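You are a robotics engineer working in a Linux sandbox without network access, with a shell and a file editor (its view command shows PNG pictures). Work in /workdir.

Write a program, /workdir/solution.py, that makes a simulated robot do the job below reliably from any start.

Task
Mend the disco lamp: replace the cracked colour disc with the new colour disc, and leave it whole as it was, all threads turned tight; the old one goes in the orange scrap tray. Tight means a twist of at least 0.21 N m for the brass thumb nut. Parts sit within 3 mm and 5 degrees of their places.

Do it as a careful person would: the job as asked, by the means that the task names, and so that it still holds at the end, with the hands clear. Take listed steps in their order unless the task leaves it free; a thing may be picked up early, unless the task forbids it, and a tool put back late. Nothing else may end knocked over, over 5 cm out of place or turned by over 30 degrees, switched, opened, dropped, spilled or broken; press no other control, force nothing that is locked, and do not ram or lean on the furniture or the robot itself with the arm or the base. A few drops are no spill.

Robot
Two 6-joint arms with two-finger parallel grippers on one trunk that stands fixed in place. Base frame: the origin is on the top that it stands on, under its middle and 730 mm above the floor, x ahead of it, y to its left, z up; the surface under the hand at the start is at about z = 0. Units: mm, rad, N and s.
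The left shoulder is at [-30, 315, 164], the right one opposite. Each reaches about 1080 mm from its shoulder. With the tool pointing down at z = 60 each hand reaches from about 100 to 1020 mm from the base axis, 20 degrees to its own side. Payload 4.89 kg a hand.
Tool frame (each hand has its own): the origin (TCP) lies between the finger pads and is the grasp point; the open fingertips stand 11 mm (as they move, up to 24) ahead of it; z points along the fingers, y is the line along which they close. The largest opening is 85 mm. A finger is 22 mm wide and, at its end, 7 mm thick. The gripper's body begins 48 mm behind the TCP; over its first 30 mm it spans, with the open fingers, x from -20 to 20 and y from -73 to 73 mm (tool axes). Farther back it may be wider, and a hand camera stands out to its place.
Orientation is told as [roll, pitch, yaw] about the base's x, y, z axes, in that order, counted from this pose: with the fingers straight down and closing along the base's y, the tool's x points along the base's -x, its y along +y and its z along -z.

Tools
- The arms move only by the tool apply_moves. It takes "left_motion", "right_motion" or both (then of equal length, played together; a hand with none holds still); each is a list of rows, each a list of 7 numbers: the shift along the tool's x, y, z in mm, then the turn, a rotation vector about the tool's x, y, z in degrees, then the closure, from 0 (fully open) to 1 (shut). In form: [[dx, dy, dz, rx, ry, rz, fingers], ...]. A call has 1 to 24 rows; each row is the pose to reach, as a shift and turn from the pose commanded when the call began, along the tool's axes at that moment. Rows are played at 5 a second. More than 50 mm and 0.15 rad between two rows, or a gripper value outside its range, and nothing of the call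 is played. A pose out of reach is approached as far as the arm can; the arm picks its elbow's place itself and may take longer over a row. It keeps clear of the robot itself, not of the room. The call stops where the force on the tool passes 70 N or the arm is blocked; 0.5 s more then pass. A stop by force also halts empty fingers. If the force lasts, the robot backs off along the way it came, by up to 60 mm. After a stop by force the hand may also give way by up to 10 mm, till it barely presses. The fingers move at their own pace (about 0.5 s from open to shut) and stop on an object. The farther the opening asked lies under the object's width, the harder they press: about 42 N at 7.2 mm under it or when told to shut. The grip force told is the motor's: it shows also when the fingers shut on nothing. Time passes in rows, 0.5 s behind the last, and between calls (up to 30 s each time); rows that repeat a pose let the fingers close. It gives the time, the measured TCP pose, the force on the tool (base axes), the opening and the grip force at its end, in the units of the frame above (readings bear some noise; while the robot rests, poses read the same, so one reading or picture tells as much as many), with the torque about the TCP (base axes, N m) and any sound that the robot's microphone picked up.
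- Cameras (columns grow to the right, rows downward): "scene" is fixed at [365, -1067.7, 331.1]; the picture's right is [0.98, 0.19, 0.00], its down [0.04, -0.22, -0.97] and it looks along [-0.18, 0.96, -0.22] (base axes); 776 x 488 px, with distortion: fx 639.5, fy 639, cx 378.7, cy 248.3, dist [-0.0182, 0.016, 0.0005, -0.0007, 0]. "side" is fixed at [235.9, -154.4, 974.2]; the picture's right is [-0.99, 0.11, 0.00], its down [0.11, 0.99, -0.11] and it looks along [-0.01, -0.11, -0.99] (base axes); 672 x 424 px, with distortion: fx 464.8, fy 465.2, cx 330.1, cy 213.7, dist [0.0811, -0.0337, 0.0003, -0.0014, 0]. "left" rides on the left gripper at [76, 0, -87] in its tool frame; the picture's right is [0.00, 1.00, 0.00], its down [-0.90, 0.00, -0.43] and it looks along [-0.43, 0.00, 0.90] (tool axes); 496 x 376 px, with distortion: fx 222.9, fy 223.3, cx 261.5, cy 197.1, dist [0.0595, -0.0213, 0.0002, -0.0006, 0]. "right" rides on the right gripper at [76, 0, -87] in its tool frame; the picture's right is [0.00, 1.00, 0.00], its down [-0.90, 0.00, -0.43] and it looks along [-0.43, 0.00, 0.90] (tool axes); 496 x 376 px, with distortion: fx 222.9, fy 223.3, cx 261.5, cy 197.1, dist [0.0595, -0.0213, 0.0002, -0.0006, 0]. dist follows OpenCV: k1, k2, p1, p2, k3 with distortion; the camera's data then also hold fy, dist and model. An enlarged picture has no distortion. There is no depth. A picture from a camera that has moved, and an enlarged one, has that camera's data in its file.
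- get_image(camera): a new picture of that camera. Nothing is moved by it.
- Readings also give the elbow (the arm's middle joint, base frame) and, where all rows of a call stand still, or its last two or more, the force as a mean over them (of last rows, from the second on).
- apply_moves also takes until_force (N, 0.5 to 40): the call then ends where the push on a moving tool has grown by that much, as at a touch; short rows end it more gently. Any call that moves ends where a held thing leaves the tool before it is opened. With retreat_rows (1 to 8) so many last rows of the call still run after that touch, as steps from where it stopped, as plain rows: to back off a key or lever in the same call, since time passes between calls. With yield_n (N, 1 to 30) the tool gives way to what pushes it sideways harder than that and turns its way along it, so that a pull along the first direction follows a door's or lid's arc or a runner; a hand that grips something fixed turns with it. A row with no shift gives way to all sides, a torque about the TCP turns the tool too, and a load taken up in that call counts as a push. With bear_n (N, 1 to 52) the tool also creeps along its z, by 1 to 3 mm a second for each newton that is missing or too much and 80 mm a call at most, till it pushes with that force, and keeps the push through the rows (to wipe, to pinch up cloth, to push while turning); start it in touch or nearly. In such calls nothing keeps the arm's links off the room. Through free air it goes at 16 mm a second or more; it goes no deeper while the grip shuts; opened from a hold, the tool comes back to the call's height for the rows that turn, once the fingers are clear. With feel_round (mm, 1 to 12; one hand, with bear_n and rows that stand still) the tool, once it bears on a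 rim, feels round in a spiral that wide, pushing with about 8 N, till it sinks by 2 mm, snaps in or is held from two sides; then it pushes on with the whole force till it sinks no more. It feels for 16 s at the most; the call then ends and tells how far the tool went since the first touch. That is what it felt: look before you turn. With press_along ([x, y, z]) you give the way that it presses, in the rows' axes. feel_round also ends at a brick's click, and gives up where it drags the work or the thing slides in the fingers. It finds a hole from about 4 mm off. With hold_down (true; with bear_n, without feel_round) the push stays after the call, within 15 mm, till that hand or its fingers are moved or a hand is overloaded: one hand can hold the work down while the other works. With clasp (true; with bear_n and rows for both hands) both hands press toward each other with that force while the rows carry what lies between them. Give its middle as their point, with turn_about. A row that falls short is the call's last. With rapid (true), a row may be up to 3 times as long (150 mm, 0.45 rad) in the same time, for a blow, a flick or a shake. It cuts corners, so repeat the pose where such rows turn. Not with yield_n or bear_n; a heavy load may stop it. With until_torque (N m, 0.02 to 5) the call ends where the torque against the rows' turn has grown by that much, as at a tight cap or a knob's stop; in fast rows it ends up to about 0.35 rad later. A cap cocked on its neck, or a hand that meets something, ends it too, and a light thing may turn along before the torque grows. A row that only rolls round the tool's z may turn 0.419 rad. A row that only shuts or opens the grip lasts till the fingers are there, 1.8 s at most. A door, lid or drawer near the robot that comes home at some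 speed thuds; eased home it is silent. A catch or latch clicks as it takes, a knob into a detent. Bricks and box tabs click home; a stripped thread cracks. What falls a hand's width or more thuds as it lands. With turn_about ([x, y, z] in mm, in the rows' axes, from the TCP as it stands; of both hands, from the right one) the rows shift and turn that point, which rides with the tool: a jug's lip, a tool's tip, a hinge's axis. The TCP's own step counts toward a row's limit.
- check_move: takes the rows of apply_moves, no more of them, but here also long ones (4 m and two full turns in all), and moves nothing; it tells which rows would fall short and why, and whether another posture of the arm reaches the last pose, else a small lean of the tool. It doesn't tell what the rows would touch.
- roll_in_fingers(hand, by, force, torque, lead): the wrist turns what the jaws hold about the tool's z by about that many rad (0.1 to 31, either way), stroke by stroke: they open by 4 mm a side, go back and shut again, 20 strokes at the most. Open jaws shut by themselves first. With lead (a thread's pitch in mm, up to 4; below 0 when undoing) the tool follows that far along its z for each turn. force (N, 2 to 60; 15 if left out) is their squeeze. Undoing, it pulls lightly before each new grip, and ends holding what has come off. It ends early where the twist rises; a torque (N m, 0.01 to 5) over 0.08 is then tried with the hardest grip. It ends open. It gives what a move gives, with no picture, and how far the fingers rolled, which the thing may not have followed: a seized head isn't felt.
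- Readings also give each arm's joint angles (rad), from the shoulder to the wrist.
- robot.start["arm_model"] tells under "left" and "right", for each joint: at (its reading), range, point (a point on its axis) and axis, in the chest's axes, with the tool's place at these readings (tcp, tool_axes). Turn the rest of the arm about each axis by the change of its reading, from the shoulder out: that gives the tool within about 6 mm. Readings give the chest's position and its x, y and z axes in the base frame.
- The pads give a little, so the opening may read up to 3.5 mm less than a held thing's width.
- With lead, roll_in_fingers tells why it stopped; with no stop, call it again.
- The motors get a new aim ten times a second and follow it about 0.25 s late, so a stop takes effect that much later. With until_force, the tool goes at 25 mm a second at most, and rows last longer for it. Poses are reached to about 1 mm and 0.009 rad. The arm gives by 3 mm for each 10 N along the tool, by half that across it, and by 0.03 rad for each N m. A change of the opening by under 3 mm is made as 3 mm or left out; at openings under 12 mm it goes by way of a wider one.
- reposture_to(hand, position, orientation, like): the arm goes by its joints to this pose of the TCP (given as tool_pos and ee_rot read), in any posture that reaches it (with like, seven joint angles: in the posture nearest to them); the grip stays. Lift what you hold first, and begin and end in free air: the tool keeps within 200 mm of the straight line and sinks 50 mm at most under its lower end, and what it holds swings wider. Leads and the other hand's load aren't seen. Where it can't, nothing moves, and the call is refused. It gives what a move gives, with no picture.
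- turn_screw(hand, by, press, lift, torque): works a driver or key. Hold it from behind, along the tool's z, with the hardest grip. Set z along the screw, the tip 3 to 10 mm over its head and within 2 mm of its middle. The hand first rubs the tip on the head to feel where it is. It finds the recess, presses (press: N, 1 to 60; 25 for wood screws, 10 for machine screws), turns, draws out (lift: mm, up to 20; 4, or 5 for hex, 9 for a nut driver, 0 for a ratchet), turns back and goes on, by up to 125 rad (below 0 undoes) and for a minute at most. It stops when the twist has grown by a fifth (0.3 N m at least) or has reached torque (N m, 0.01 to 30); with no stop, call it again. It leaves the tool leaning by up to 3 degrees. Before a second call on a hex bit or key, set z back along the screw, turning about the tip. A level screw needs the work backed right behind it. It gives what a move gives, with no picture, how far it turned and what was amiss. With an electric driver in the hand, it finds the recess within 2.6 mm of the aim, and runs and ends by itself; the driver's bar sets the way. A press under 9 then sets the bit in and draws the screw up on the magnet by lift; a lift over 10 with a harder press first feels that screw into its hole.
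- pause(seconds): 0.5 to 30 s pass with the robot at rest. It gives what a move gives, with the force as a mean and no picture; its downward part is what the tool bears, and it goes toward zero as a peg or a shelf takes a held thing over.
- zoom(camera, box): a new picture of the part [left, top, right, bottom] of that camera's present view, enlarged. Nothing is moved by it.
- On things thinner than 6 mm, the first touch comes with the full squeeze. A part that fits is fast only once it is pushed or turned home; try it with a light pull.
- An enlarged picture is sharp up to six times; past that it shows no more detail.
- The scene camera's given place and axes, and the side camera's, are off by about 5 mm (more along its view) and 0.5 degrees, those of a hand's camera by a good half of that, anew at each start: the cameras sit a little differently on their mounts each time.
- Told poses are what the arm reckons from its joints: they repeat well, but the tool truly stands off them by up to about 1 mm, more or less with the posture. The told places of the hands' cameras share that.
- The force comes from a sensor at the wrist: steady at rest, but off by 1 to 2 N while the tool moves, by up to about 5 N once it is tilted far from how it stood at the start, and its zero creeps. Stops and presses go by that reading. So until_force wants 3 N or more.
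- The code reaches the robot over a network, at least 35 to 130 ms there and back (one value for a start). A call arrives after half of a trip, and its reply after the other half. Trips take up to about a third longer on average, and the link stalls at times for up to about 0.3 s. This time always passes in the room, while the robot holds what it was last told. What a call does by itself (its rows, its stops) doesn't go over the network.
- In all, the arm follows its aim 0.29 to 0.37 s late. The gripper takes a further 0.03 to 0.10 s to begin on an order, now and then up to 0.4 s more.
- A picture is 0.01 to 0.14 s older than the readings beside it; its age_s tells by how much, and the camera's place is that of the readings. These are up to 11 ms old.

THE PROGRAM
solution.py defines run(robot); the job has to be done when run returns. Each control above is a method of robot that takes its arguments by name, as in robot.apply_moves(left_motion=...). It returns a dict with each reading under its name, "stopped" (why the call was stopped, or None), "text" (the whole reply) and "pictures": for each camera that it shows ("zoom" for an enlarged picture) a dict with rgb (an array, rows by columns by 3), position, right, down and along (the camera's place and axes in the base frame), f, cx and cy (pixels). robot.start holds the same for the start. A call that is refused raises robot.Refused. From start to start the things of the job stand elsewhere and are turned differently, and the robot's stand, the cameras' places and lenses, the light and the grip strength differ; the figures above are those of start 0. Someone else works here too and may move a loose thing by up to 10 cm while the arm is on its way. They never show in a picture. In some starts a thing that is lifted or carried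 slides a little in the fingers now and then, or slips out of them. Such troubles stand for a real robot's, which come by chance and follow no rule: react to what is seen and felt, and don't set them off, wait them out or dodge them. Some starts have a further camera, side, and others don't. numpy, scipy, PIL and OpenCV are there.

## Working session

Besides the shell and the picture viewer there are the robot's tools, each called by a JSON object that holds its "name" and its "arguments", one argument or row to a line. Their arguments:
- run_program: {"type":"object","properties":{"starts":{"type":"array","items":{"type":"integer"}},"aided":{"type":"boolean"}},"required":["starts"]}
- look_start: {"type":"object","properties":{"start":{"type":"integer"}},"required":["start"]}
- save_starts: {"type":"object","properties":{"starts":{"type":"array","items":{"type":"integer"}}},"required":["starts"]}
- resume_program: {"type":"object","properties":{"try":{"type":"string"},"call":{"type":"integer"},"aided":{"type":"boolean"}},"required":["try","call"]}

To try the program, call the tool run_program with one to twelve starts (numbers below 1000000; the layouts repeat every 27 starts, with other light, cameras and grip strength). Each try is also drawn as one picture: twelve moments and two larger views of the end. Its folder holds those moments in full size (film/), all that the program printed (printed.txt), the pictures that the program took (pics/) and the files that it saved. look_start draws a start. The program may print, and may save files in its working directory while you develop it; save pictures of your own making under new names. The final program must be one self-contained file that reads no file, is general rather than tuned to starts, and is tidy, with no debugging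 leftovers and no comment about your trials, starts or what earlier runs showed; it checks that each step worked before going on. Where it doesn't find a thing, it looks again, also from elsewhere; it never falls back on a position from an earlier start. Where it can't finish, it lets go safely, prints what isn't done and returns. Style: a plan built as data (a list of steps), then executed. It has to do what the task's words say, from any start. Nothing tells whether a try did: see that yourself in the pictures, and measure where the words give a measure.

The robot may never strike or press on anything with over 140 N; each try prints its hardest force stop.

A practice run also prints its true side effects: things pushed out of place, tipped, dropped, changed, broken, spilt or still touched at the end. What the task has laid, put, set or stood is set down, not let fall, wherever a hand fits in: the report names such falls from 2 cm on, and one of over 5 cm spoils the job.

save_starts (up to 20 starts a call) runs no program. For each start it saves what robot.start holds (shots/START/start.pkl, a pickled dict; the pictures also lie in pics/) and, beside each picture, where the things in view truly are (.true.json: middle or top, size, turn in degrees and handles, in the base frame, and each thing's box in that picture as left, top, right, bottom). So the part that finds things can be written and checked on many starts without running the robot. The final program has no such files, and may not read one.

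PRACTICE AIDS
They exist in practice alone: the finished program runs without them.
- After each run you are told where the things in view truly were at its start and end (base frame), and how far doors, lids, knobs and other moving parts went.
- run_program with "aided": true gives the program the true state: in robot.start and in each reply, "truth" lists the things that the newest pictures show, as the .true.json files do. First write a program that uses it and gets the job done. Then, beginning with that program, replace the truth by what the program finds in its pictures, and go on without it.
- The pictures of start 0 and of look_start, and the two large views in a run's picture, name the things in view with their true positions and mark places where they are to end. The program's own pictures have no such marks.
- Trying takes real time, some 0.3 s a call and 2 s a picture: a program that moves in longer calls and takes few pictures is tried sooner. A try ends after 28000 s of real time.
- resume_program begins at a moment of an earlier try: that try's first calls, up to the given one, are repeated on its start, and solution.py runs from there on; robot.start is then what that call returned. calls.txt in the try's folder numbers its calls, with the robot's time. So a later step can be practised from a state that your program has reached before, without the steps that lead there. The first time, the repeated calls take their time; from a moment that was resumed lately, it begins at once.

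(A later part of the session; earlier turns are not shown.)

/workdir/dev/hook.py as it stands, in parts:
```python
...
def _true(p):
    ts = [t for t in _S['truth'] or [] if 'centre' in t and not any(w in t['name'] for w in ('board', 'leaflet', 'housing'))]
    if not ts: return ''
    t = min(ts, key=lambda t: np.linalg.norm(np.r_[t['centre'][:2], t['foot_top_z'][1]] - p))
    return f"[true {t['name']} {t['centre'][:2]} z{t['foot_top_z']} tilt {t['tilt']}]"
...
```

{"name": "run_program", "arguments": {
  "starts": [27,34],
  "aided": true
}}

```text
start 27: the program crashed; ended at 363 s after 173 calls; force stops 0; side effects: none; picture: runs/014_start27/film.png
truly, at the start (base frame, mm): new colour disc middle [115.0, -168.0, 18.0], turned 166.0 degrees; prism dome middle [262.0, -262.0, 85.0], turned -45.0 degrees; purple dome guard middle [262.0, -262.0, 100.0], turned -45.0 degrees; red spindle cap middle [262.0, -262.0, 89.0], turned -45.0 degrees; brass thumb nut middle [214.0, -214.0, 74.0], turned -45.0 degrees; brass thumb nut middle [310.0, -310.0, 74.0], turned -45.0 degrees; cracked colour disc middle [262.0, -262.0, 71.0], turned -45.0 degrees; disco scrap top [407.0, -414.0, 13.0], turned -45.0 degrees; disco lamp leaflet middle [461.0, -15.0, 133.0], turned -42.0 degrees; orange scrap tray middle [407.0, -414.0, 20.0], turned -45.0 degrees; disco lamp housing middle [262.0, -262.0, 50.0], turned -45.0 degrees; disco lamp board middle [297.0, -226.0, 15.0], turned -45.0 degrees
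truly, at the end (base frame, mm): new colour disc middle [115.0, -167.0, 18.0], turned 166.0 degrees; prism dome middle [435.0, -267.0, 40.0], turned -45.0 degrees; purple dome guard middle [331.0, -165.0, 48.0], turned -45.0 degrees; red spindle cap middle [529.0, -351.0, 17.0], turned -44.0 degrees; brass thumb nut middle [256.0, -57.0, 18.0], turned -67.0 degrees; brass thumb nut middle [489.0, -310.0, 18.0], turned -34.0 degrees; cracked colour disc middle [410.0, -418.0, 22.0], turned -45.0 degrees; disco scrap top [407.0, -413.0, 13.0], turned -45.0 degrees; disco lamp housing middle [261.0, -262.0, 50.0], turned -45.0 degrees; disco lamp board middle [297.0, -226.0, 15.0], turned -45.0 degrees; disco lamp leaflet middle [461.0, -15.0, 133.0], turned -42.0 degrees; orange scrap tray middle [407.0, -413.0, 20.0], turned -45.0 degrees; yellow birthday t-shirt middle [-261.0, 49.0, 28.0], its own corners (two of the hem, then the upper outer ends) [[-318.0, 17.0, 2.0], [-236.0, -24.0, 2.0], [-196.0, -22.0, 1.0], [-350.0, 76.0, 1.0]], the middle of its top edge [-175.0, 105.0, 2.0], 20% lying open
0.4] T -0.02 w 30.0
     169 block lamp [ 261.32 -263.58   54.  ] -44.8 c0.72
     169 block orange [ 408.32 -417.58   22.  ] 50.0 c0.64
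172 363s find/approach/travel [ 114.1 -169.    99.1] [-0.  0. 45.] F [0.1 1.  0.4] T 0.0 w 30.0
Traceback (most recent call last):
  File "solution.py", line 1008, in run
    try: _run(_Proxy(robot))
         ~~~~^^^^^^^^^^^^^^^
  File "solution.py", line 958, in run
    if not job.perform(*step):
           ~~~~~~~~~~~^^^^^^^
  File "solution.py", line 1004, in _perform
    return _pf(s, *step)
  File "solution.py", line 948, in perform
    getattr(self, action)(*(self.parts[name] for name in names))
    ~~~~~~~~~~~~~~~~~~~~~^^^^^^^^^^^^^^^^^^^^^^^^^^^^^^^^^^^^^^^
  File "solution.py", line 879, in fit
    self.take(part)
    ~~~~~~~~~^^^^^^
  File "solution.py", line 691, in take
    self.reach_for(part)
    ~~~~~~~~~~~~~~^^^^^^
  File "solution.py", line 663, in reach_for
    self.find(part)
    ~~~~~~~~~^^^^^^
  File "solution.py", line 617, in find
    if self.approach(part, SEEN if part.fitted else KNOWN):
       ~~~~~~~~~~~~~^^^^^^^^^^^^^^^^^^^^^^^^^^^^^^^^^^^^^^
  File "solution.py", line 576, in approach
    if not self.sight(part, least):
           ~~~~~~~~~~^^^^^^^^^^^^^
  File "solution.py", line 561, in sight
    fit = measure(view, kind.rings, part.top, part.axis, others, 11)
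  File "solution.py", line 319, in measure
    kept = find_rings(view, rings, [(top, axis)], reach, warp)
  File "solution.py", line 996, in find_rings
    print('    ', _S['n'], f'rings{rings[0][0]}x{len(guesses)}', f.top, 'd', f.top - guesses[len(guesses) // 2][0], 'ax', np.degrees(f.axis[:2]).round(1), f'q{f.share:.2f}', _true(f.top) if len(guesses) == 1 else '')
                                                                                                                                                                              ~~~~~^^^^^^^
  File "solution.py", line 991, in _true
    t = min(ts, key=lambda t: np.linalg.norm(np.r_[t['centre'][:2], t['foot_top_z'][1]] - p))
  File "solution.py", line 991, in <lambda>
    t = min(ts, key=lambda t: np.linalg.norm(np.r_[t['centre'][:2], t['foot_top_z'][1]] - p))
                                                                    ~^^^^^^^^^^^^^^
KeyError: 'foot_top_z'

start 34: the program ran to its end; ended at 916 s after 549 calls; force stops 0; side effects: none; picture: runs/014_start34/film.png
truly, at the start (base frame, mm): new colour disc middle [325.0, 284.0, 18.0], turned -15.0 degrees; prism dome middle [250.0, 80.0, 85.0], turned -90.0 degrees; purple dome guard middle [250.0, 80.0, 100.0], turned -90.0 degrees; red spindle cap middle [250.0, 80.0, 89.0], turned -90.0 degrees; brass thumb nut middle [250.0, 148.0, 74.0], turned -90.0 degrees; brass thumb nut middle [250.0, 12.0, 74.0], turned -90.0 degrees; cracked colour disc middle [250.0, 80.0, 71.0], turned -90.0 degrees; disco scrap top [245.0, -130.0, 13.0], turned -90.0 degrees; disco lamp leaflet middle [601.0, 154.0, 133.0], turned -87.0 degrees; disco lamp board middle [300.0, 80.0, 15.0], turned -90.0 degrees; disco lamp housing middle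 [250.0, 80.0, 50.0], turned -90.0 degrees; orange scrap tray middle [245.0, -130.0, 20.0], turned -90.0 degrees
truly, at the end (base frame, mm): new colour disc middle [250.0, 81.0, 71.0], turned -16.0 degrees; prism dome middle [250.0, 81.0, 85.0], turned -90.0 degrees; purple dome guard middle [250.0, 80.0, 100.0], turned -90.0 degrees; red spindle cap middle [250.0, 81.0, 89.0], turned -91.0 degrees; brass thumb nut middle [251.0, 149.0, 74.0], turned -140.0 degrees; brass thumb nut middle [250.0, 13.0, 74.0], turned -176.0 degrees; cracked colour disc middle [245.0, -132.0, 22.0], turned -90.0 degrees; disco scrap top [246.0, -130.0, 13.0], turned -90.0 degrees; disco lamp housing middle [250.0, 81.0, 50.0], turned -90.0 degrees; disco lamp board middle [302.0, 80.0, 15.0], turned -90.0 degrees; disco lamp leaflet middle [601.0, 154.0, 133.0], turned -87.0 degrees; orange scrap tray middle [246.0, -130.0, 20.0], turned -90.0 degrees
28.0
521 878s tighten/turn_tight [251.1  14.   97.2] [ 0. -0. 91.] F [0.4 0.6 0.2] T 0.2 w 28.0
522 879s tighten/turn_tight [251.1  14.   97.2] [ 0. -0. 87.] F [0.2 0.4 1.1] T 0.13 w 27.6
523 880s tighten/turn_tight [251.1  14.   97.2] [ 0. -0. 83.] F [ 0.  -0.1  0.4] T 0.05 w 27.3
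524 881s tighten/turn_tight [251.2  14.   97.2] [ 0. -0. 78.] F [0.  0.2 0.5] T -0.06 w 26.9
525 882s tighten/turn_tight [251.2  14.1  97.2] [ 0. -0. 74.] F [0.8 0.5 0.6] T 0.08 w 25.9
526 882s tighten/turn_tight [251.2  14.2  97.2] [ 0.  0. 72.] F [0.4 0.2 0.4] T 0.5 w 25.9
530 886s tighten/turn_tight [251.2  14.3  97.2] [ 0.  0. 67.] F [-0.2  0.8  1.3] T 0.66 w 26.9
534 891s tighten [251.2  14.2  98.2] [ 0.  0. 66.] F [0.4 0.  0.3] T -0.02 w 36.8
535 892s tighten [251.2  14.1 158.1] [ 0.  0. 66.] F [0.2 0.1 0.2] T -0.02 w 36.8
536 894s tighten [251.1  14.  157.8] [ -0.   0. -47.] F [0.1 0.1 0.4] T -0.02 w 36.8
538 898s tighten/approach/travel [252.3  13.5 157.3] [ 0. -0. 61.] F [ 0.  -0.2  0.3] T 0.01 w 36.8
     539 rings3.33x1 [251.89  13.82  83.  ] d [-0.72  0.12  0.  ] ax [0. 0.] q0.99 [true brass thumb nut [250.0, 13.0] z[65.0, 83.0] tilt 0]
== scrap cracked disc call 539 fix [-0.36  0.67  0.12  0.04  0.03  0.01] lamp (array([251.84,  81.7 ]), -89.36)
540 902s scrap/survey/travel [352.2  82.8 329.9] [0. 0. 1.] F [0.2 0.3 0.2] T -0.01 w 36.8
     541 block lamp [251.84  81.7   54.  ] -89.4 c0.64
     541 block orange [ 245.84 -131.3    22.  ] 0.0 c0.73
543 906s find/approach/travel [ 245.5 -132.1  103.3] [0. 0. 0.] F [0.  0.6 0.6] T 0.01 w 29.7
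     544 rings3.4x1 [ 246.54 -131.68   31.  ] d [0.22 0.26 0.  ] ax [0. 0.] q0.77 [true cracked colour disc [245.0, -132.0] z[13.0, 31.0] tilt 0]
     544 rings3.4x95 [ 246.31 -131.7    31.46] d [-0.01  0.24  0.46] ax [-0.1 -0.2] q0.82 
== inspect call 544 fix [-0.36  0.67  0.12  0.04  0.03  0.01] lamp (array([251.84,  81.7 ]), -89.36)
545 913s inspect/measure_lamp/travel [342.   82.4 150. ] [0. 0. 0.] F [0.  0.3 0.2] T 0.0 w 29.7
     546 rings3.33x1 [251.75  13.61  83.  ] d [-0.14 -0.21  0.  ] ax [0. 0.] q0.86 [true brass thumb nut [250.0, 13.0] z[65.0, 83.0] tilt 0]
     547 rings3.33x1 [251.78 149.64  83.  ] d [ 0.7  -0.06  0.  ] ax [0. 0.] q0.97 [true brass thumb nut [251.0, 149.0] z[65.0, 83.0] tilt 0]
548 916s inspect/survey/travel [351.2  82.1 330. ] [-0. -0. -0.] F [0.1 0.2 0.2] T 0.01 w 29.7
     549 block lamp [251.76  81.63  54.  ] -90.0 c0.60
     549 block orange [ 248.76 -128.37   22.  ] 0.0 c0.72
The lamp is mended.
```

```bash
cd /workdir && sed -i "s/if 'centre' in t and not any/if 'centre' in t and 'foot_top_z' in t and not any/" dev/hook.py && ls runs/014_start34 && cut -c1-210 runs/014_start34/printed.txt | head -250
```

```text
calls.txt
film
film.png
log.pkl
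pics
printed.txt
solution.py
== find_lamp call 0 fix None lamp None
     0 block purple [255.  80.  65.] -90.0 c0.66
1 4s find_lamp [ 420.  -449.8  430. ] [0. 0. 0.] F [-0.9  0.2 -0.2] T -0.01 w 85.0
2 5s find_lamp [459.8 463.4 379.9] [0. 0. 0.] F [-0.1 -0.3 -0.3] T -0.02 w 85.0
3 8s find_lamp/travel [274.4  80.2 330.3] [0. 0. 0.] F [0.2 0.4 0.5] T 0.02 w 85.0
     4 block purple [251.  80.  65.] -90.0 c0.48
5 11s find_lamp/travel [270.9  80.5 330.5] [0. 0. 0.] F [0.1 0.  0. ] T 0.0 w 85.0
     6 block purple [251.  80.  65.] -90.0 c0.48
== calibrate call 6 fix [0. 0. 0. 0. 0. 0.] lamp (array([251.,  80.]), -90.0)
7 13s calibrate/travel [250.5  80.4 250. ] [0. 0. 0.] F [ 0.1 -0.3  0.1] T 0.01 w 85.0
     8 rings3.33x2 [251.2   13.29  83.7 ] d [ 0.2   1.29 -2.3 ] ax [0.9 0.5] q0.90 
     9 rings3.33x2 [251.05 149.03  83.22] d [ 0.05  1.03 -2.78] ax [-0.  -0.8] q0.95 
10 18s calibrate/travel [250.8  80.1 180.6] [-0. -0. 80.] F [-0.3  0.1  0.7] T 0.0 w 85.0
     11 rings3.33x2 [251.69  12.39  82.71] d [ 0.69  0.39 -3.29] ax [-0.2  0.1] q1.00 
     12 rings3.33x2 [251.19 148.46  83.09] d [ 0.19  0.46 -2.91] ax [-0.3 -0.1] q0.95 
13 23s calibrate/travel [251.3  79.7 180.1] [  0.   0. -80.] F [0.  0.1 0.5] T 0.0 w 85.0
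     14 rings3.33x2 [252.16  13.74  83.  ] d [ 1.16  1.74 -3.  ] ax [-0.2 -0.8] q0.92 
     15 rings3.33x2 [251.67 149.45  83.1 ] d [ 0.67  1.45 -2.9 ] ax [ 0.1 -0.7] q1.00 
16 28s calibrate/survey/travel [351.9  81.1 329.9] [-0.  0.  0.] F [-0.1  0.5  0.1] T -0.01 w 85.0
     17 block lamp [251.78  80.94  54.  ] -89.8 c0.64
     17 block orange [ 245.78 -129.06   22.  ] 0.0 c0.77
     17 block wood [299.78  80.94   9.  ] -89.8 c0.81
== unscrew right nut call 17 fix [-0.36  0.67  0.12  0.04  0.03  0.01] lamp (array([251.78,  80.94]), -89.82)
19 34s find/approach/travel [251.8  12.7 157.3] [ 0. -0. 60.] F [ 0.1 -0.1  0.4] T 0.0 w 37.1
     20 rings3.33x1 [252.    12.69  83.  ] d [ 0.   -0.25  0.  ] ax [0. 0.] q1.00 [true brass thumb nut [250.0, 12.0] z[65.0, 83.0] tilt 0]
22 35s unscrew/reach_for [251.8  12.7 157.2] [ 0.  0. 60.] F [ 0.2 -0.2  0.1] T 0.0 w 37.1
23 38s unscrew/reach_for [251.7  12.5 156.9] [  0.  -0. 147.] F [0.1 0.2 0.2] T 0.0 w 37.1
24 41s unscrew/reach_for [251.9  12.3  97. ] [  0.  -0. 147.] F [0.4 0.3 0.2] T 0.01 w 37.1
25 42s unscrew/close_on [251.6  12.   97.1] [  0.  -0. 147.] F [-1.1 -0.9  0.6] T 0.04 w 27.3
26 45s unscrew [251.6  12.3  97.1] [  0.   0. 163.] F [ 0.1  0.1 -0.3] T -0.07 w 25.9
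27 48s unscrew [251.3  11.9  98. ] [  0.   0. 119.] F [-0.9 -3.2 -0.1] T -0.04 w 25.9
28 52s unscrew [251.4  12.8  97.6] [  0.   0. 146.] F [ 0.1 -0.1  0.1] T 0.0 w 35.3
29 57s unscrew [251.2  12.4  98.5] [  0.   0. 119.] F [-4.3 -2.9  0.4] T -0.05 w 27.6
30 61s unscrew [251.8  12.7  98.4] [  0.   0. 147.] F [-0.1  0.   0.7] T -0.01 w 34.6
31 65s unscrew [251.4  12.3  99.3] [  0.   0. 119.] F [-1.3 -3.3  0.7] T -0.04 w 27.3
32 69s unscrew [251.7  12.8  99.9] [  0.  -0. 146.] F [ 0.4  0.4 -0.3] T 0.0 w 35.7
33 74s unscrew [251.3  12.3 101.1] [ -0.  -0. 119.] F [-2.7  1.4  0.8] T -0.04 w 25.9
34 78s unscrew [251.6  12.3 100.7] [  0.   0. 146.] F [0.  0.1 0. ] T -0.01 w 35.3
35 82s unscrew [251.4  12.2 101.6] [  0.   0. 119.] F [-1.3 -3.2  0.4] T -0.02 w 27.6
36 86s unscrew [251.5  12.7 101.2] [  0.   0. 146.] F [0.4 0.1 0.4] T -0.01 w 34.6
37 90s unscrew [251.2  12.4 102.1] [ -0.   0. 119.] F [-0.4 -0.2 -0.1] T -0.05 w 27.3
38 94s unscrew [251.4  12.5 102.1] [  0.   0. 146.] F [ 0.2 -0.1  0.2] T -0.02 w 35.7
39 99s unscrew [251.3  12.7 102.7] [ -0.   0. 119.] F [0.1 0.1 0.3] T -0.02 w 25.9
40 103s unscrew [251.7  12.4 103.4] [  0.  -0. 146.] F [ 0.   0.2 -0.5] T -0.01 w 35.3
41 107s unscrew [251.6  12.6 103.2] [  0.   0. 119.] F [-0.1 -0.1  0. ] T -0.01 w 28.0
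42 108s unscrew/close_on [251.6  12.6 103.2] [  0.   0. 119.] F [ 0.7 -0.1 -0.3] T -0.02 w 28.0
43 110s unscrew [251.5  12.8 108. ] [  0.   0. 119.] F [-0.2 -0.1 -0.4] T -0.01 w 28.0
44 113s unscrew/lift [251.3  12.8 168.2] [  0.   0. 119.] F [ 0.1  0.  -0.9] T -0.02 w 28.0
45 116s unscrew [251.5  12.5 168. ] [ -0.   0. -47.] F [-0.1  0.   0.1] T -0.02 w 28.0
== set_aside right nut call 45 fix [-0.36  0.67  0.12  0.04  0.03  0.01] lamp (array([251.78,  80.94]), -89.82)
46 118s put_down/bring/travel [ 378.9 -113.2   76.5] [0. 0. 0.] F [0.3 0.1 0.1] T 0.0 w 28.0
     47 rings3.33x1 [ 380.3  -113.17   62.5 ] d [1.73 0.44 0.  ] ax [-0.1  0.1] q0.99 [true brass thumb nut [379.0, -114.0] z[44.0, 63.0] tilt 1]
48 120s set_aside/put_down/bring [ 376.5 -113.2   76.1] [0. 0. 0.] F [ 0.3 -0.4 -0.1] T -0.02 w 28.0
49 123s set_aside/put_down/lower [ 376.7 -113.2   41.2] [0. 0. 0.] F [0.2 0.1 0.9] T -0.01 w 28.0 stopped in row 14 (left hand): the force on the tool changed by as muc
50 125s set_aside/put_down/release [ 376.7 -113.2   41.2] [0. 0. 0.] F [0.6 0.  0.3] T -0.01 w 31.5
51 126s set_aside/put_down/release [ 376.7 -113.2   41.2] [0. 0. 0.] F [0.2 0.3 0.1] T -0.01 w 36.8
52 127s set_aside/put_down/release [ 376.4 -112.7  101.8] [0. 0. 0.] F [0.1 0.3 0. ] T -0.03 w 36.8
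     53 rings3.33x1 [ 377.95 -112.9    27.  ] d [-0.45 -0.09  0.  ] ax [0. 0.] q0.96 [true brass thumb nut [376.0, -114.0] z[9.0, 27.0] tilt 0]
== unscrew left nut call 53 fix [-0.36  0.67  0.12  0.04  0.03  0.01] lamp (array([251.78,  80.94]), -89.82)
55 131s find/approach/travel [251.4 149.2 156.8] [-0.  0. 60.] F [0.4 0.1 0.4] T -0.01 w 36.8
     56 rings3.33x1 [252.02 148.96  83.  ] d [0.46 0.02 0.  ] ax [0. 0.] q0.99 [true brass thumb nut [250.0, 148.0] z[65.0, 83.0] tilt 0]
58 132s unscrew/reach_for [251.4 149.3 156.9] [-0.  0. 60.] F [0.4 0.3 0.2] T -0.01 w 36.8
59 135s unscrew/reach_for [252.4 149.7 156.7] [  0.  -0. 163.] F [ 0.3 -0.1 -0.4] T -0.01 w 36.8
60 138s unscrew/reach_for [251.8 148.9  96.7] [  0.  -0. 163.] F [0.2 0.  0.3] T 0.0 w 36.8
61 140s unscrew/close_on [251.7 148.6  97. ] [  0.  -0. 163.] F [-1.2 -4.1  0.2] T 0.0 w 25.9
62 142s unscrew [251.7 148.8  97.1] [  0.  -0. 179.] F [ 0.1 -0.1  0.4] T -0.03 w 25.9
63 146s unscrew [251.9 148.7  97.8] [  0.   0. 136.] F [-1.2 -3.  -0.3] T -0.03 w 25.9
64 150s unscrew [251.8 149.2  97.5] [  0.   0. 163.] F [ 0.2 -0.2 -0.3] T -0.01 w 35.3
65 154s unscrew [251.4 149.   98.2] [  0.   0. 136.] F [-1.4 -3.   0.2] T -0.04 w 27.6
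66 158s unscrew [251.8 149.3  98.4] [  0.   0. 163.] F [ 0.3 -0.1  0.3] T -0.02 w 34.6
67 162s unscrew [251.4 149.   99.2] [  0.   0. 136.] F [-3.7 -2.   0.6] T -0.04 w 27.3
68 166s unscrew [252. 149.  99.] [  0.  -0. 163.] F [0.1 0.6 0.2] T -0.02 w 35.3
69 171s unscrew [251.7 148.6  99.8] [  0.   0. 135.] F [-1.4 -3.5 -0.2] T -0.05 w 25.9
70 175s unscrew [251.8 149.6  99.7] [  0.  -0. 163.] F [ 0.6 -0.3  0.4] T -0.01 w 35.3
71 179s unscrew [251.4 148.9 100.9] [  0.   0. 136.] F [-3.7  1.4  1.1] T -0.04 w 27.6
72 184s unscrew [252.3 149.2 101.1] [  0.  -0. 163.] F [0.4 0.1 0. ] T -0.02 w 34.6
73 188s unscrew [250.7 149.7 101.8] [  0.  -0. 136.] F [-3.9  1.7  1.4] T -0.04 w 25.9
74 192s unscrew [251.7 149.5 101.5] [  0.   0. 163.] F [ 0.7 -0.1  0.3] T -0.02 w 35.3
75 196s unscrew [251.6 148.9 102.8] [  0.   0. 136.] F [ 0.4 -0.4  0.3] T -0.02 w 27.6
76 200s unscrew [251.5 148.7 102.5] [  0.  -0. 163.] F [0.  0.2 0.1] T -0.02 w 34.6
77 205s unscrew [250.9 149.7 102.6] [  0.   0. 135.] F [-4.   1.1  1.4] T -0.02 w 25.9
78 206s unscrew/close_on [251.  149.6 102.6] [  0.  -0. 136.] F [-3.6  1.2  1.5] T -0.03 w 25.9
79 208s unscrew [251.1 149.8 106.5] [  0.  -0. 136.] F [-2.7  0.6 -1.4] T -0.02 w 25.9
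80 211s unscrew/lift [252.1 149.4 167.3] [  0.   0. 135.] F [ 0.5 -0.1 -0.4] T -0.03 w 25.9
81 213s unscrew [251.8 149.3 168.1] [ -0.   0. -31.] F [ 0.7 -0.3 -0.6] T -0.02 w 25.9
== set_aside left nut call 81 fix [-0.36  0.67  0.12  0.04  0.03  0.01] lamp (array([251.78,  80.94]), -89.82)
82 216s put_down/bring/travel [392.8 232.3  74.3] [ 0. -0.  0.] F [ 0.1  0.  -0.3] T 0.0 w 25.9
     83 rings3.33x1 [391.99 231.95  61.8 ] d [ 0.46 -0.27 -0.  ] ax [0.1 0.2] q0.86 [true brass thumb nut [392.0, 231.0] z[42.0, 61.0] tilt 0]
84 217s set_aside/put_down/bring [392.4 232.   74. ] [ 0. -0.  0.] F [ 0.2 -0.4 -0.2] T 0.0 w 25.9
85 220s set_aside/put_down/lower [392.3 231.7  40.6] [ 0. -0.  0.] F [-0.1  0.   1. ] T 0.0 w 25.9 stopped in row 14 (left hand): the force on the tool changed by as muc
86 222s set_aside/put_down/release [391.9 230.7  40.5] [ 0. -0.  0.] F [-0.1 -0.1  0.3] T 0.0 w 30.1
87 223s set_aside/put_down/release [391.9 230.7  40.4] [ 0. -0.  0.] F [ 0.  -0.5  0.2] T 0.0 w 37.1
88 224s set_aside/put_down/release [391.7 231.3 100.3] [ 0. -0.  0.] F [ 0.4 -0.2  0.1] T -0.04 w 37.1
     89 rings3.33x1 [392.7  232.04  27.  ] d [1.4 0.8 0. ] ax [0. 0.] q1.00 [true brass thumb nut [391.0, 231.0] z[9.0, 27.0] tilt 0]
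== set_aside guard call 89 fix [-0.36  0.67  0.12  0.04  0.03  0.01] lamp (array([251.78,  80.94]), -89.82)
90 227s set_aside/survey/travel [351.5  81.3 330. ] [-0.  0.  0.] F [0.  0.1 0.6] T -0.01 w 37.1
     91 block lamp [251.78  80.94  54.  ] -89.8 c0.71
     91 block orange [ 245.78 -129.06   22.  ] 0.0 c0.74
93 231s find/approach/travel [251.6  80.5 207. ] [0. 0. 0.] F [0.  0.1 0.2] T 0.0 w 31.8
     94 block purple [251.78  79.94  65.  ] -89.8 c0.62
96 232s set_aside/take/reach_for [251.5  80.5 207.2] [0. 0. 0.] F [ 0.3  0.  -0.2] T -0.01 w 31.8
97 235s set_aside/take/reach_for [252.   80.9 146.7] [0. 0. 0.] F [0.7 0.1 0.6] T -0.01 w 31.8
98 236s set_aside/take/close_on [252.   80.8 146.8] [ 0. -0.  0.] F [ 0.7 -0.3  1.3] T -0.02 w 14.0
99 240s set_aside/take/lift [252.3  81.  207.3] [0. 0. 0.] F [ 0.5 -0.3 -0.8] T -0.03 w 14.0
100 242s put_down/bring/travel [368.1 101.3 129.8] [0. 0. 0.] F [ 0.2  0.  -0.8] T 0.0 w 14.0
     101 rings4x1 [368.42 169.63  48.  ] d [ 0.84  0.2  -0.  ] ax [0.1 0. ] q0.99 [true brass thumb nut [391.0, 231.0] z[9.0, 27.0] tilt 0]
     102 rings4x1 [368.79  33.32  48.  ] d [ 0.94 -0.12 -0.  ] ax [0.1 0. ] q0.88 [true purple dome guard [367.0, 100.0] z[44.0, 122.0] tilt 0]
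103 243s set_aside/put_down/bring [367.9 101.3 129.9] [0. 0. 0.] F [ 0.5  0.6 -0.3] T -0.01 w 14.0
104 247s set_aside/put_down/lower [367.6 101.1  94.7] [0. 0. 0.] F [-0.1 -0.5  0.8] T -0.03 w 14.0 stopped in row 14 (left hand): the force on the tool changed by as muc
105 248s set_aside/put_down/release [367.6 101.1  94.6] [0. 0. 0.] F [0.4 0.1 0.6] T -0.01 w 17.8
106 249s set_aside/put_down/release [367.6 101.1  94.6] [0. 0. 0.] F [ 0.  -0.1  0.3] T -0.01 w 31.8
107 250s set_aside/put_down/release [367.2 101.2 155. ] [0. 0. 0.] F [0.3 0.1 0. ] T -0.03 w 31.8
     108 block purple [366.72 101.15  13.  ] -89.8 c0.69
== set_aside dome call 108 fix [-0.36  0.67  0.12  0.04  0.03  0.01] lamp (array([251.78,  80.94]), -89.82)
109 253s set_aside/survey/travel [350.9  81.4 330. ] [0. 0. 0.] F [0.3 0.3 0.5] T 0.0 w 31.8
     110 block lamp [251.78  80.94  54.  ] -89.8 c0.68
     110 block orange [ 245.78 -132.06   22.  ] 0.0 c0.76
112 257s find/approach/travel [251.9  81.1 146.4] [0. 0. 0.] F [ 0.7 -0.1  0.8] T 0.0 w 82.9
     113 rings36x1 [252.37  81.29  61.2 ] d [0.58 0.35 0.  ] ax [0. 0.] q0.86 [true cracked colour disc [251.0, 81.0] z[62.0, 80.0] tilt 0]
115 258s set_aside/take/reach_for [252.9  80.9 146.5] [0. 0. 0.] F [0.3 0.2 0.5] T 0.0 w 82.9
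116 261s set_aside/take/reach_for [252.9  80.6  86.4] [0. 0. 0.] F [ 0.1 -0.1  0.8] T 0.0 w 82.9
117 263s set_aside/take/close_on [252.8  80.6  86.9] [0. 0. 0.] F [0.  0.4 3.4] T 0.0 w 56.0
118 266s set_aside/take/lift [252.5  81.  146.3] [0. 0. 0.] F [ 0.3 -0.1 -0.3] T -0.03 w 56.0
119 269s put_down/bring/travel [371.4 -43.9  76.8] [ 0. -0.  0.] F [0.3 0.  0.2] T -0.01 w 56.0
     120 rings36x1 [370.73 -43.94  51.1 ] d [-0.28 -0.72 -0.  ] ax [-0.1 -0. ] q0.72 [true prism dome [369.0, -44.0] z[44.0, 107.0] tilt 0]
     120 rings36x36 [370.67 -43.93  51.15] d [-0.34 -0.72  0.05] ax [-0.4 -0.2] q0.76 
121 271s set_aside/put_down/bring [371.6 -42.8  77. ] [0. 0. 0.] F [ 0.5  0.1 -0.2] T 0.0 w 56.0
122 275s set_aside/put_down/lower [371.7 -42.9  41.5] [ 0. -0.  0.] F [ 0.4 -0.3  0.6] T 0.0 w 56.0 stopped in row 15 (left hand): the force on the tool changed by as muc
123 276s set_aside/put_down/release [371.7 -42.9  41.5] [0. 0. 0.] F [0.8 0.2 0.7] T 0.0 w 59.8
124 277s set_aside/put_down/release [371.7 -42.9  41.4] [ 0. -0.  0.] F [0.8 0.  0.8] T 0.0 w 81.9
125 278s set_aside/put_down/release [371.2 -42.8 101.7] [ 0. -0.  0.] F [-0.2  0.1 -0.3] T -0.02 w 81.9
     126 rings36x1 [370.94 -42.89  16.2 ] d [ 0.76 -0.05  0.  ] ax [0. 0.] q0.99 [true prism dome [369.0, -44.0] z[9.0, 71.0] tilt 0]
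== set_aside cap call 126 fix [-0.36  0.67  0.12  0.04  0.03  0.01] lamp (array([251.78,  80.94]), -89.82)
127 281s set_aside/survey/travel [351.4  81.  329.8] [0. 0. 0.] F [ 0.3 -0.3  0.1] T -0.03 w 81.9
     128 block lamp [251.78  80.94  54.  ] -89.8 c0.75
     128 block orange [ 245.78 -132.06   22.  ] 0.0 c0.76
130 285s find/approach/travel [251.3  80.6 167.4] [0. 0. 0.] F [ 0.3 -0.4  0.7] T 0.0 w 30.4
     131 rings6x1 [252.62  81.34  96.8 ] d [0.84 0.4  0.  ] ax [0. 0.] q0.97 [true red spindle cap [251.0, 80.0] z[81.0, 97.0] tilt 0]
133 286s set_aside/take/reach_for [252.7  81.1 167.8] [0. 0. 0.] F [ 0.  -0.3  0.4] T -0.01 w 30.4
134 290s set_aside/take/reach_for [253.1  80.7 107.6] [0. 0. 0.] F [0.4 0.1 0.8] T -0.01 w 30.4
135 291s set_aside/take/close_on [253.1  81.  107.7] [ 0. -0.  1.] F [0.2 1.6 0.8] T -0.01 w 14.7
136 294s set_aside/take/lift [252.6  81.3 167.8] [0. 0. 1.] F [ 0.2 -0.1  0.5] T -0.03 w 14.7 heard: pop
137 297s put_down/bring/travel [ 380.2 -169.5   71.5] [ 0. -0.  1.] F [ 0.3 -0.2  0.6] T 0.01 w 14.7
     138 rings6x1 [ 379.81 -169.67   60.6 ] d [ 0.09 -0.49  0.  ] ax [-0.   0.1] q0.87 [true red spindle cap [378.0, -170.0] z[45.0, 61.0] tilt 0]
139 298s set_aside/put_down/bring [ 379.5 -168.    71.7] [ 0. -0.  0.] F [0.  0.2 0.6] T -0.02 w 14.7
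140 302s set_aside/put_down/lower [ 380.  -168.3   35.6] [ 0. -0.  0.] F [0.4 0.  0.9] T -0.01 w 14.7 stopped in row 15 (left hand): the force on the tool changed by as muc
141 303s set_aside/put_down/release [ 380.  -168.3   35.5] [ 0. -0.  0.] F [ 0.7 -0.1  0.6] T -0.01 w 18.9
142 304s set_aside/put_down/release [ 380.  -168.3   35.5] [-0. -0.  0.] F [0.9 0.2 0.7] T -0.01 w 30.1
143 305s set_aside/put_down/release [ 379.8 -168.    95.3] [-0. -0.  0.] F [0.  0.3 0. ] T -0.03 w 30.1
     144 rings6x1 [ 379.15 -168.33   25.  ] d [0.57 0.48 0.  ] ax [0. 0.] q0.95 [true red spindle cap [377.0, -169.0] z[9.0, 25.0] tilt 0]
== scrap cracked disc call 144 fix [-0.36  0.67  0.12  0.04  0.03  0.01] lamp (array([251.78,  80.94]), -89.82)
145 309s scrap/survey/travel [351.3  81.5 329.9] [0. 0. 0.] F [ 0.6 -0.3  0.7] T -0.01 w 30.1
     146 block lamp [251.78  80.94  54.  ] -89.8 c0.72
     146 block orange [ 245.78 -132.06   22.  ] 0.0 c0.75
148 312s find/approach/travel [252.   81.7 151.9] [0. 0. 0.] F [0.6 0.1 1. ] T -0.01 w 30.1
     149 rings3.4x1 [252.46  81.27  80.3 ] d [0.67 0.34 0.  ] ax [0. 0.] q0.35 [true cracked colour disc [251.0, 81.0] z[62.0, 80.0] tilt 0]
     149 rings3.4x95 [252.05  81.26  81.12] d [0.27 0.32 0.82] ax [-0.9 -0. ] q0.58 
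151 318s scrap/take/reach_for [252.8  81.1 151.7] [ 0. -0.  0.] F [ 0.5 -0.1  0.6] T 0.0 w 30.1
152 321s scrap/take/reach_for [253.4  80.8  92. ] [ 0. -0.  0.] F [ 0.2 -0.2  0.9] T 0.01 w 30.1
153 322s scrap/take/close_on [253.3  80.8  92.1] [ 0. -0.  0.] F [0.4 0.4 0.9] T 0.01 w 17.8
154 325s scrap/take/lift [252.7  81.1 151.1] [0. 0. 0.] F [ 0.1 -0.1  0.6] T -0.02 w 17.8
155 328s put_down/bring/travel [ 247.4 -132.8   77.7] [-0. -0.  0.] F [ 0.2 -0.5  0.6] T -0.01 w 17.8
     156 rings3.4x1 [ 246.76 -133.14   65.9 ] d [ 0.2 -0.8  0. ] ax [-0.   0.1] q0.62 [true cracked colour disc [245.0, -133.0] z[48.0, 66.0] tilt 0]
     156 rings3.4x36 [ 246.58 -133.13   66.18] d [ 0.03 -0.78  0.28] ax [-0.   0.3] q0.64 
157 330s scrap/put_down/bring [ 247.1 -131.5   78. ] [-0. -0.  0.] F [ 0.4 -0.4  0.6] T 0.0 w 17.8
158 334s scrap/put_down/lower [ 247.  -132.1   42.9] [-0. -0.  0.] F [0.1 0.  1.3] T 0.01 w 17.8 stopped in row 14 (left hand): the force on the tool changed by as muc
159 335s scrap/put_down/release [ 247.  -132.1   42.8] [-0. -0.  0.] F [-0.3 -0.1  0.3] T 0.01 w 21.7
160 336s scrap/put_down/release [ 247.  -132.1   42.8] [-0. -0.  0.] F [ 0.1 -0.1  0.6] T 0.0 w 29.7
161 338s scrap/put_down/release [ 246.7 -131.9  102.6] [-0. -0.  0.] F [-0.1  0.3  0.2] T -0.05 w 29.7
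     162 rings3.4x1 [ 246.52 -132.01   31.  ] d [0.74 0.05 0.  ] ax [0. 0.] q0.81 [true orange scrap tray [246.0, -130.0] z[9.0, 31.0] tilt 0]
     162 rings3.4x95 [ 246.27 -132.02   31.52] d [0.49 0.04 0.52] ax [-0.1 -0.3] q0.83 
163 345s scrap/survey/travel [351.6  81.5 330.1] [0. 0. 0.] F [ 0.1 -0.2  0.3] T -0.01 w 29.7
     164 block lamp [251.78  80.94  54.  ] -89.8 c0.72
     164 block orange [ 245.78 -129.06   22.  ] 0.0 c0.73
166 349s find/approach/travel [ 246.6 -132.6  102.5] [ 0. -0.  0.] F [ 0.4 -0.1  0.6] T 0.0 w 29.7
     167 rings3.4x1 [ 246.32 -131.94   31.  ] d [-0.21  0.07  0.  ] ax [0. 0.] q0.80 [true orange scrap tray [246.0, -130.0] z[9.0, 31.0] tilt 0]
     167 rings3.4x95 [ 246.17 -131.95   31.27] d [-0.35  0.05  0.27] ax [-0.2 -0.2] q0.82 
== fit new disc call 167 fix [-0.36  0.67  0.12  0.04  0.03  0.01] lamp (array([251.78,  80.94]), -89.82)
168 356s find/survey/travel [351.4  81.9 330.2] [0. 0. 0.] F [ 0.2 -0.4  0.2] T -0.01 w 29.7
     169 block lamp [251.78  80.94  54.  ] -89.8 c0.71
     169 block orange [ 245.78 -129.06   22.  ] 0.0 c0.73
172 362s find/approach/travel [326.1 286.2  98.8] [0. 0. 0.] F [ 0.2 -0.2  0.6] T -0.01 w 29.7
     173 rings3.4x1 [327.27 284.95  27.  ] d [ 1.13 -1.16  0.  ] ax [0. 0.] q0.90 [true new colour disc [326.0, 284.0] z[9.0, 27.0] tilt 0]
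175 363s fit/take/reach_for [327.  284.5  98.8] [0. 0. 0.] F [0.4 0.1 0.8] T 0.0 w 29.7
176 366s fit/take/reach_for [327.4 284.5  39.2] [0. 0. 0.] F [0.7 0.2 0.6] T 0.0 w 29.7
177 367s fit/take/close_on [327.3 284.5  39.2] [0. 0. 1.] F [0.5 0.  0.6] T -0.01 w 17.1
178 370s fit/take/lift [326.9 284.7  99.2] [0. 0. 1.] F [ 0.4 -0.1  0.4] T -0.02 w 17.1
179 373s fit/measure_lamp/travel [341.9  81.1 152.1] [ 0. -0.  1.] F [0.5 0.1 0.3] T -0.01 w 17.1
     180 rings2x1 [252.69  12.9   77.  ] d [ 0.69 -0.04  0.  ] ax [0. 0.] q0.85 [true new colour disc [340.0, 80.0] z[122.0, 141.0] tilt 1]
     181 rings2x1 [251.51 149.15  77.  ] d [-0.06  0.21  0.  ] ax [0. 0.] q0.89 [true purple dome guard [366.0, 100.0] z[9.0, 87.0] tilt 0]
182 375s fit/bring/travel [252.4  81.  152.4] [ 0. -0.  1.] F [ 0.8 -0.3  0.2] T -0.02 w 17.1
     183 rings3.4x1 [252.94  81.15 140.2 ] d [ 0.53 -0.3   0.  ] ax [-0.2 -0. ] q0.52 [true new colour disc [251.0, 80.0] z[123.0, 141.0] tilt 1]
     183 rings3.4x36 [252.36  81.17 141.11] d [-0.05 -0.29  0.91] ax [-0.1  0.4] q0.63 
184 377s fit/bring [251.3  80.4 152.3] [ 0. -0.  1.] F [0.5 0.2 0.1] T -0.02 w 17.1
185 381s fit/lower [252.2  80.9 118.7] [ 0. -0.  1.] F [0.4 0.2 0.4] T -0.01 w 17.1 stopped in row 14 (left hand): the force on the tool changed by as muc
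186 384s fit/lower [252.2  80.8  91.5] [ 0. -0.  1.] F [0.7 0.4 1.3] T 0.01 w 17.1 stopped in row 12 (left hand): the force on the tool changed by as muc
187 385s fit/release [252.2  80.8  91.5] [ 0. -0.  1.] F [0.2 0.3 0.3] T 0.01 w 21.3
188 386s fit/release [252.2  80.8  91.5] [ 0. -0.  1.] F [0.7 0.3 0.3] T 0.01 w 30.1
189 388s fit/release [251.7  81.2 151.9] [-0. -0.  1.] F [-0.1  0.1  0. ] T -0.04 w 30.1
     190 rings3.4x1 [251.98  80.93  80.3 ] d [-0.12 -0.1   0.  ] ax [0. 0.] q0.69 [true new colour disc [250.0, 80.0] z[62.0, 80.0] tilt 0]
     190 rings3.4x95 [251.8   80.91  80.57] d [-0.29 -0.11  0.27] ax [-1. -0.] q0.70 
== fit cap call 190 fix [-0.36  0.67  0.12  0.04  0.03  0.01] lamp (array([252.1 ,  81.02]), -89.5)
192 394s find/approach/travel [ 379.2 -168.3   95.9] [0. 0. 0.] F [-0.2  0.1  0.3] T 0.0 w 30.1
     193 rings6x1 [ 379.16 -168.24   25.  ] d [0.01 0.1  0.  ] ax [0. 0.] q0.97 [true red spindle cap [377.0, -169.0] z[9.0, 25.0] tilt 0]
195 396s fit/take/reach_for [ 379.1 -168.4   96.2] [-0.  0.  0.] F [-0.1 -0.1  0.5] T 0.0 w 30.1
196 399s fit/take/reach_for [ 379.2 -168.3   36.6] [-0.  0.  0.] F [-0.1  0.4  0.2] T 0.02 w 30.1
197 400s fit/take/close_on [ 379.2 -168.3   36.9] [-0.  0.  0.] F [0.2 0.3 1.3] T 0.0 w 14.7
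198 403s fit/take/lift [ 379.4 -168.1   96.8] [-0.  0.  0.] F [0.  0.2 0.2] T -0.03 w 14.7
199 406s fit/measure_lamp/travel [341.9  81.8 167.7] [-0.  0.  1.] F [ 0.1 -0.6  0.3] T -0.02 w 14.7
     200 rings2x1 [252.65  13.12  77.  ] d [-0.03  0.09  0.  ] ax [0. 0.] q1.00 [true new colour disc [250.0, 80.0] z[62.0, 80.0] tilt 0]
     201 rings2x1 [251.48 149.17  77.  ] d [-0.03  0.15  0.  ] ax [0. 0.] q1.00 [true new colour disc [250.0, 80.0] z[62.0, 80.0] tilt 0]
202 408s fit/bring/travel [252.2  81.  168.6] [-0.  0.  1.] F [0.2 0.3 0.4] T 0.0 w 14.7
     203 rings6x1 [251.94  80.99 156.7 ] d [-0.22 -0.05  0.  ] ax [-0.   0.1] q0.80 [true red spindle cap [250.0, 80.0] z[141.0, 157.0] tilt 0]
     203 rings6x36 [252.14  80.99 156.44] d [-0.03 -0.05 -0.26] ax [0.4 0.1] q0.83 
204 410s fit/bring [252.3  81.  168.7] [-0.  0.  1.] F [0.2 0.3 0.5] T 0.0 w 14.7
205 415s fit/lower [252.7  80.9 109.9] [-0.  0.  1.] F [-0.5  0.5  1.7] T -0.01 w 14.7 stopped in row 22 (left hand): the force on the tool changed by as muc
206 416s fit/press [252.8  80.8 109.7] [-0.  0.  1.] F [-1.   1.   6.1] T 0.0 w 14.7
207 417s fit/press [252.9  80.8 109.6] [-0.  0.  1.] F [-1.4  2.   9.1] T 0.0 w 14.7
208 418s fit/press [252.6  81.1 109. ] [0. 0. 1.] F [-2.9  3.7 10.2] T 0.0 w 14.7 heard: snap
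209 418s fit/press [252.6  81.1 109. ] [-0.  0.  1.] F [-3.1  3.1 14.8] T -0.01 w 14.7
210 419s fit/press [252.6  81.1 109. ] [-0.  0.  1.] F [-3.3  3.8 17.7] T 0.01 w 14.7
211 420s fit/press [252.7  81.  109. ] [-0.  0.  1.] F [-4.4  4.9 22.9] T 0.0 w 14.7
212 421s fit/press [252.6  81.1 109. ] [-0.  0.  1.] F [ 0.5 -0.1 -1.8] T 0.02 w 14.7
213 422s fit/release [252.5  80.9 109.8] [-0.  0.  1.] F [0.1 0.2 0.6] T -0.01 w 18.9
214 423s fit/release [252.5  81.  109.8] [-0.  0.  1.] F [-0.2  0.1  0.4] T -0.01 w 30.1
215 424s fit/release [251.9  81.6 170.3] [-0.  0.  1.] F [-0.1 -0.2  0.1] T -0.01 w 30.1
     216 rings6x1 [252.74  81.32  96.8 ] d [0.67 0.17 0.  ] ax [0. 0.] q0.94 [true red spindle cap [251.0, 80.0] z[81.0, 97.0] tilt 0]
== fit dome call 216 fix [-0.36  0.67  0.12  0.04  0.03  0.01] lamp (array([252.06,  81.14]), -89.5)
218 428s find/approach/travel [370.8 -43.3 101.3] [ 0. -0.  0.] F [0.  0.4 0.1] T 0.0 w 82.9
     219 rings36x1 [370.81 -42.99  16.2 ] d [-0.13 -0.11  0.  ] ax [0. 0.] q0.96 [true prism dome [369.0, -44.0] z[9.0, 71.0] tilt 0]
221 429s fit/take/reach_for [371.1 -43.3 101.3] [ 0. -0.  0.] F [0.  0.4 0. ] T 0.01 w 82.9
222 432s fit/take/reach_for [371.3 -43.3  41.3] [ 0. -0.  0.] F [0.5 0.2 0.5] T 0.0 w 82.9
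223 434s fit/take/close_on [371.2 -43.1  41.8] [ 0. -0.  0.] F [0.2 0.3 0.5] T 0.0 w 56.0
224 437s fit/take/lift [370.7 -42.7 101.4] [0. 0. 0.] F [-0.1  0.4  0.3] T -0.01 w 56.0
225 439s fit/measure_lamp/travel [342.   81.8 150.4] [-0. -0.  0.] F [0.2 0.6 0.2] T -0.01 w 56.0
     226 rings2x1 [252.88  12.86  77.  ] d [ 0.23 -0.28  0.  ] ax [0. 0.] q0.82 [true new colour disc [250.0, 80.0] z[62.0, 80.0] tilt 0]
     227 rings2x1 [251.72 148.95  77.  ] d [ 0.24 -0.19  0.  ] ax [0. 0.] q0.86 [true new colour disc [250.0, 80.0] z[62.0, 80.0] tilt 0]
228 441s fit/bring/travel [253.3  80.6 146.8] [-0. -0.  0.] F [0.1 0.1 0.4] T 0.0 w 56.0
     229 rings36x1 [252.67  80.68 121.2 ] d [-0.24  0.03 -0.  ] ax [-0.   0.1] q0.66 [true red spindle cap [251.0, 80.0] z[81.0, 97.0] tilt 0]
     229 rings36x36 [253.02  80.68 120.59] d [ 0.11  0.03 -0.61] ax [-0.3 -0.1] q0.77 
230 443s fit/bring [253.3  80.7 146.8] [-0. -0.  1.] F [0.3 0.3 0.5] T 0.0 w 56.0
231 449s fit/lower [252.9  80.6  86.9] [ 0. -0.  1.] F [-0.3  0.2  1.1] T 0.01 w 56.0 stopped in row 22 (left hand): the force on the tool changed by as muc
232 450s fit/release [252.9  80.6  86.8] [-0. -0.  1.] F [-0.5  0.3  0.3] T 0.0 w 59.8
233 451s fit/release [252.9  80.6  86.8] [-0. -0.  1.] F [-0.4  0.2  0.4] T 0.0 w 81.9
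234 452s fit/release [252.3  80.8 147.5] [-0. -0.  1.] F [-0.4  0.5  0.5] T -0.01 w 81.9
     235 rings36x1 [252.17  80.92  61.2 ] d [-0.13  0.02  0.  ] ax [0. 0.] q0.90 [true new colour disc [250.0, 80.0] z[62.0, 80.0] tilt 0]
== fit guard call 235 fix [-0.36  0.67  0.12  0.04  0.03  0.01] lamp (array([252.3 ,  80.91]), -89.51)
237 454s find/approach/travel [366.6 101.9 154.9] [ 0. -0.  0.] F [0.  0.  0.3] T 0.0 w 32.5
     238 block purple [366.72 101.15  13.  ] -89.8 c0.69
240 456s fit/take/reach_for [366.8 100.4 155. ] [ 0. -0.  0.] F [-0.3  0.2  0.1] T -0.01 w 32.5
```

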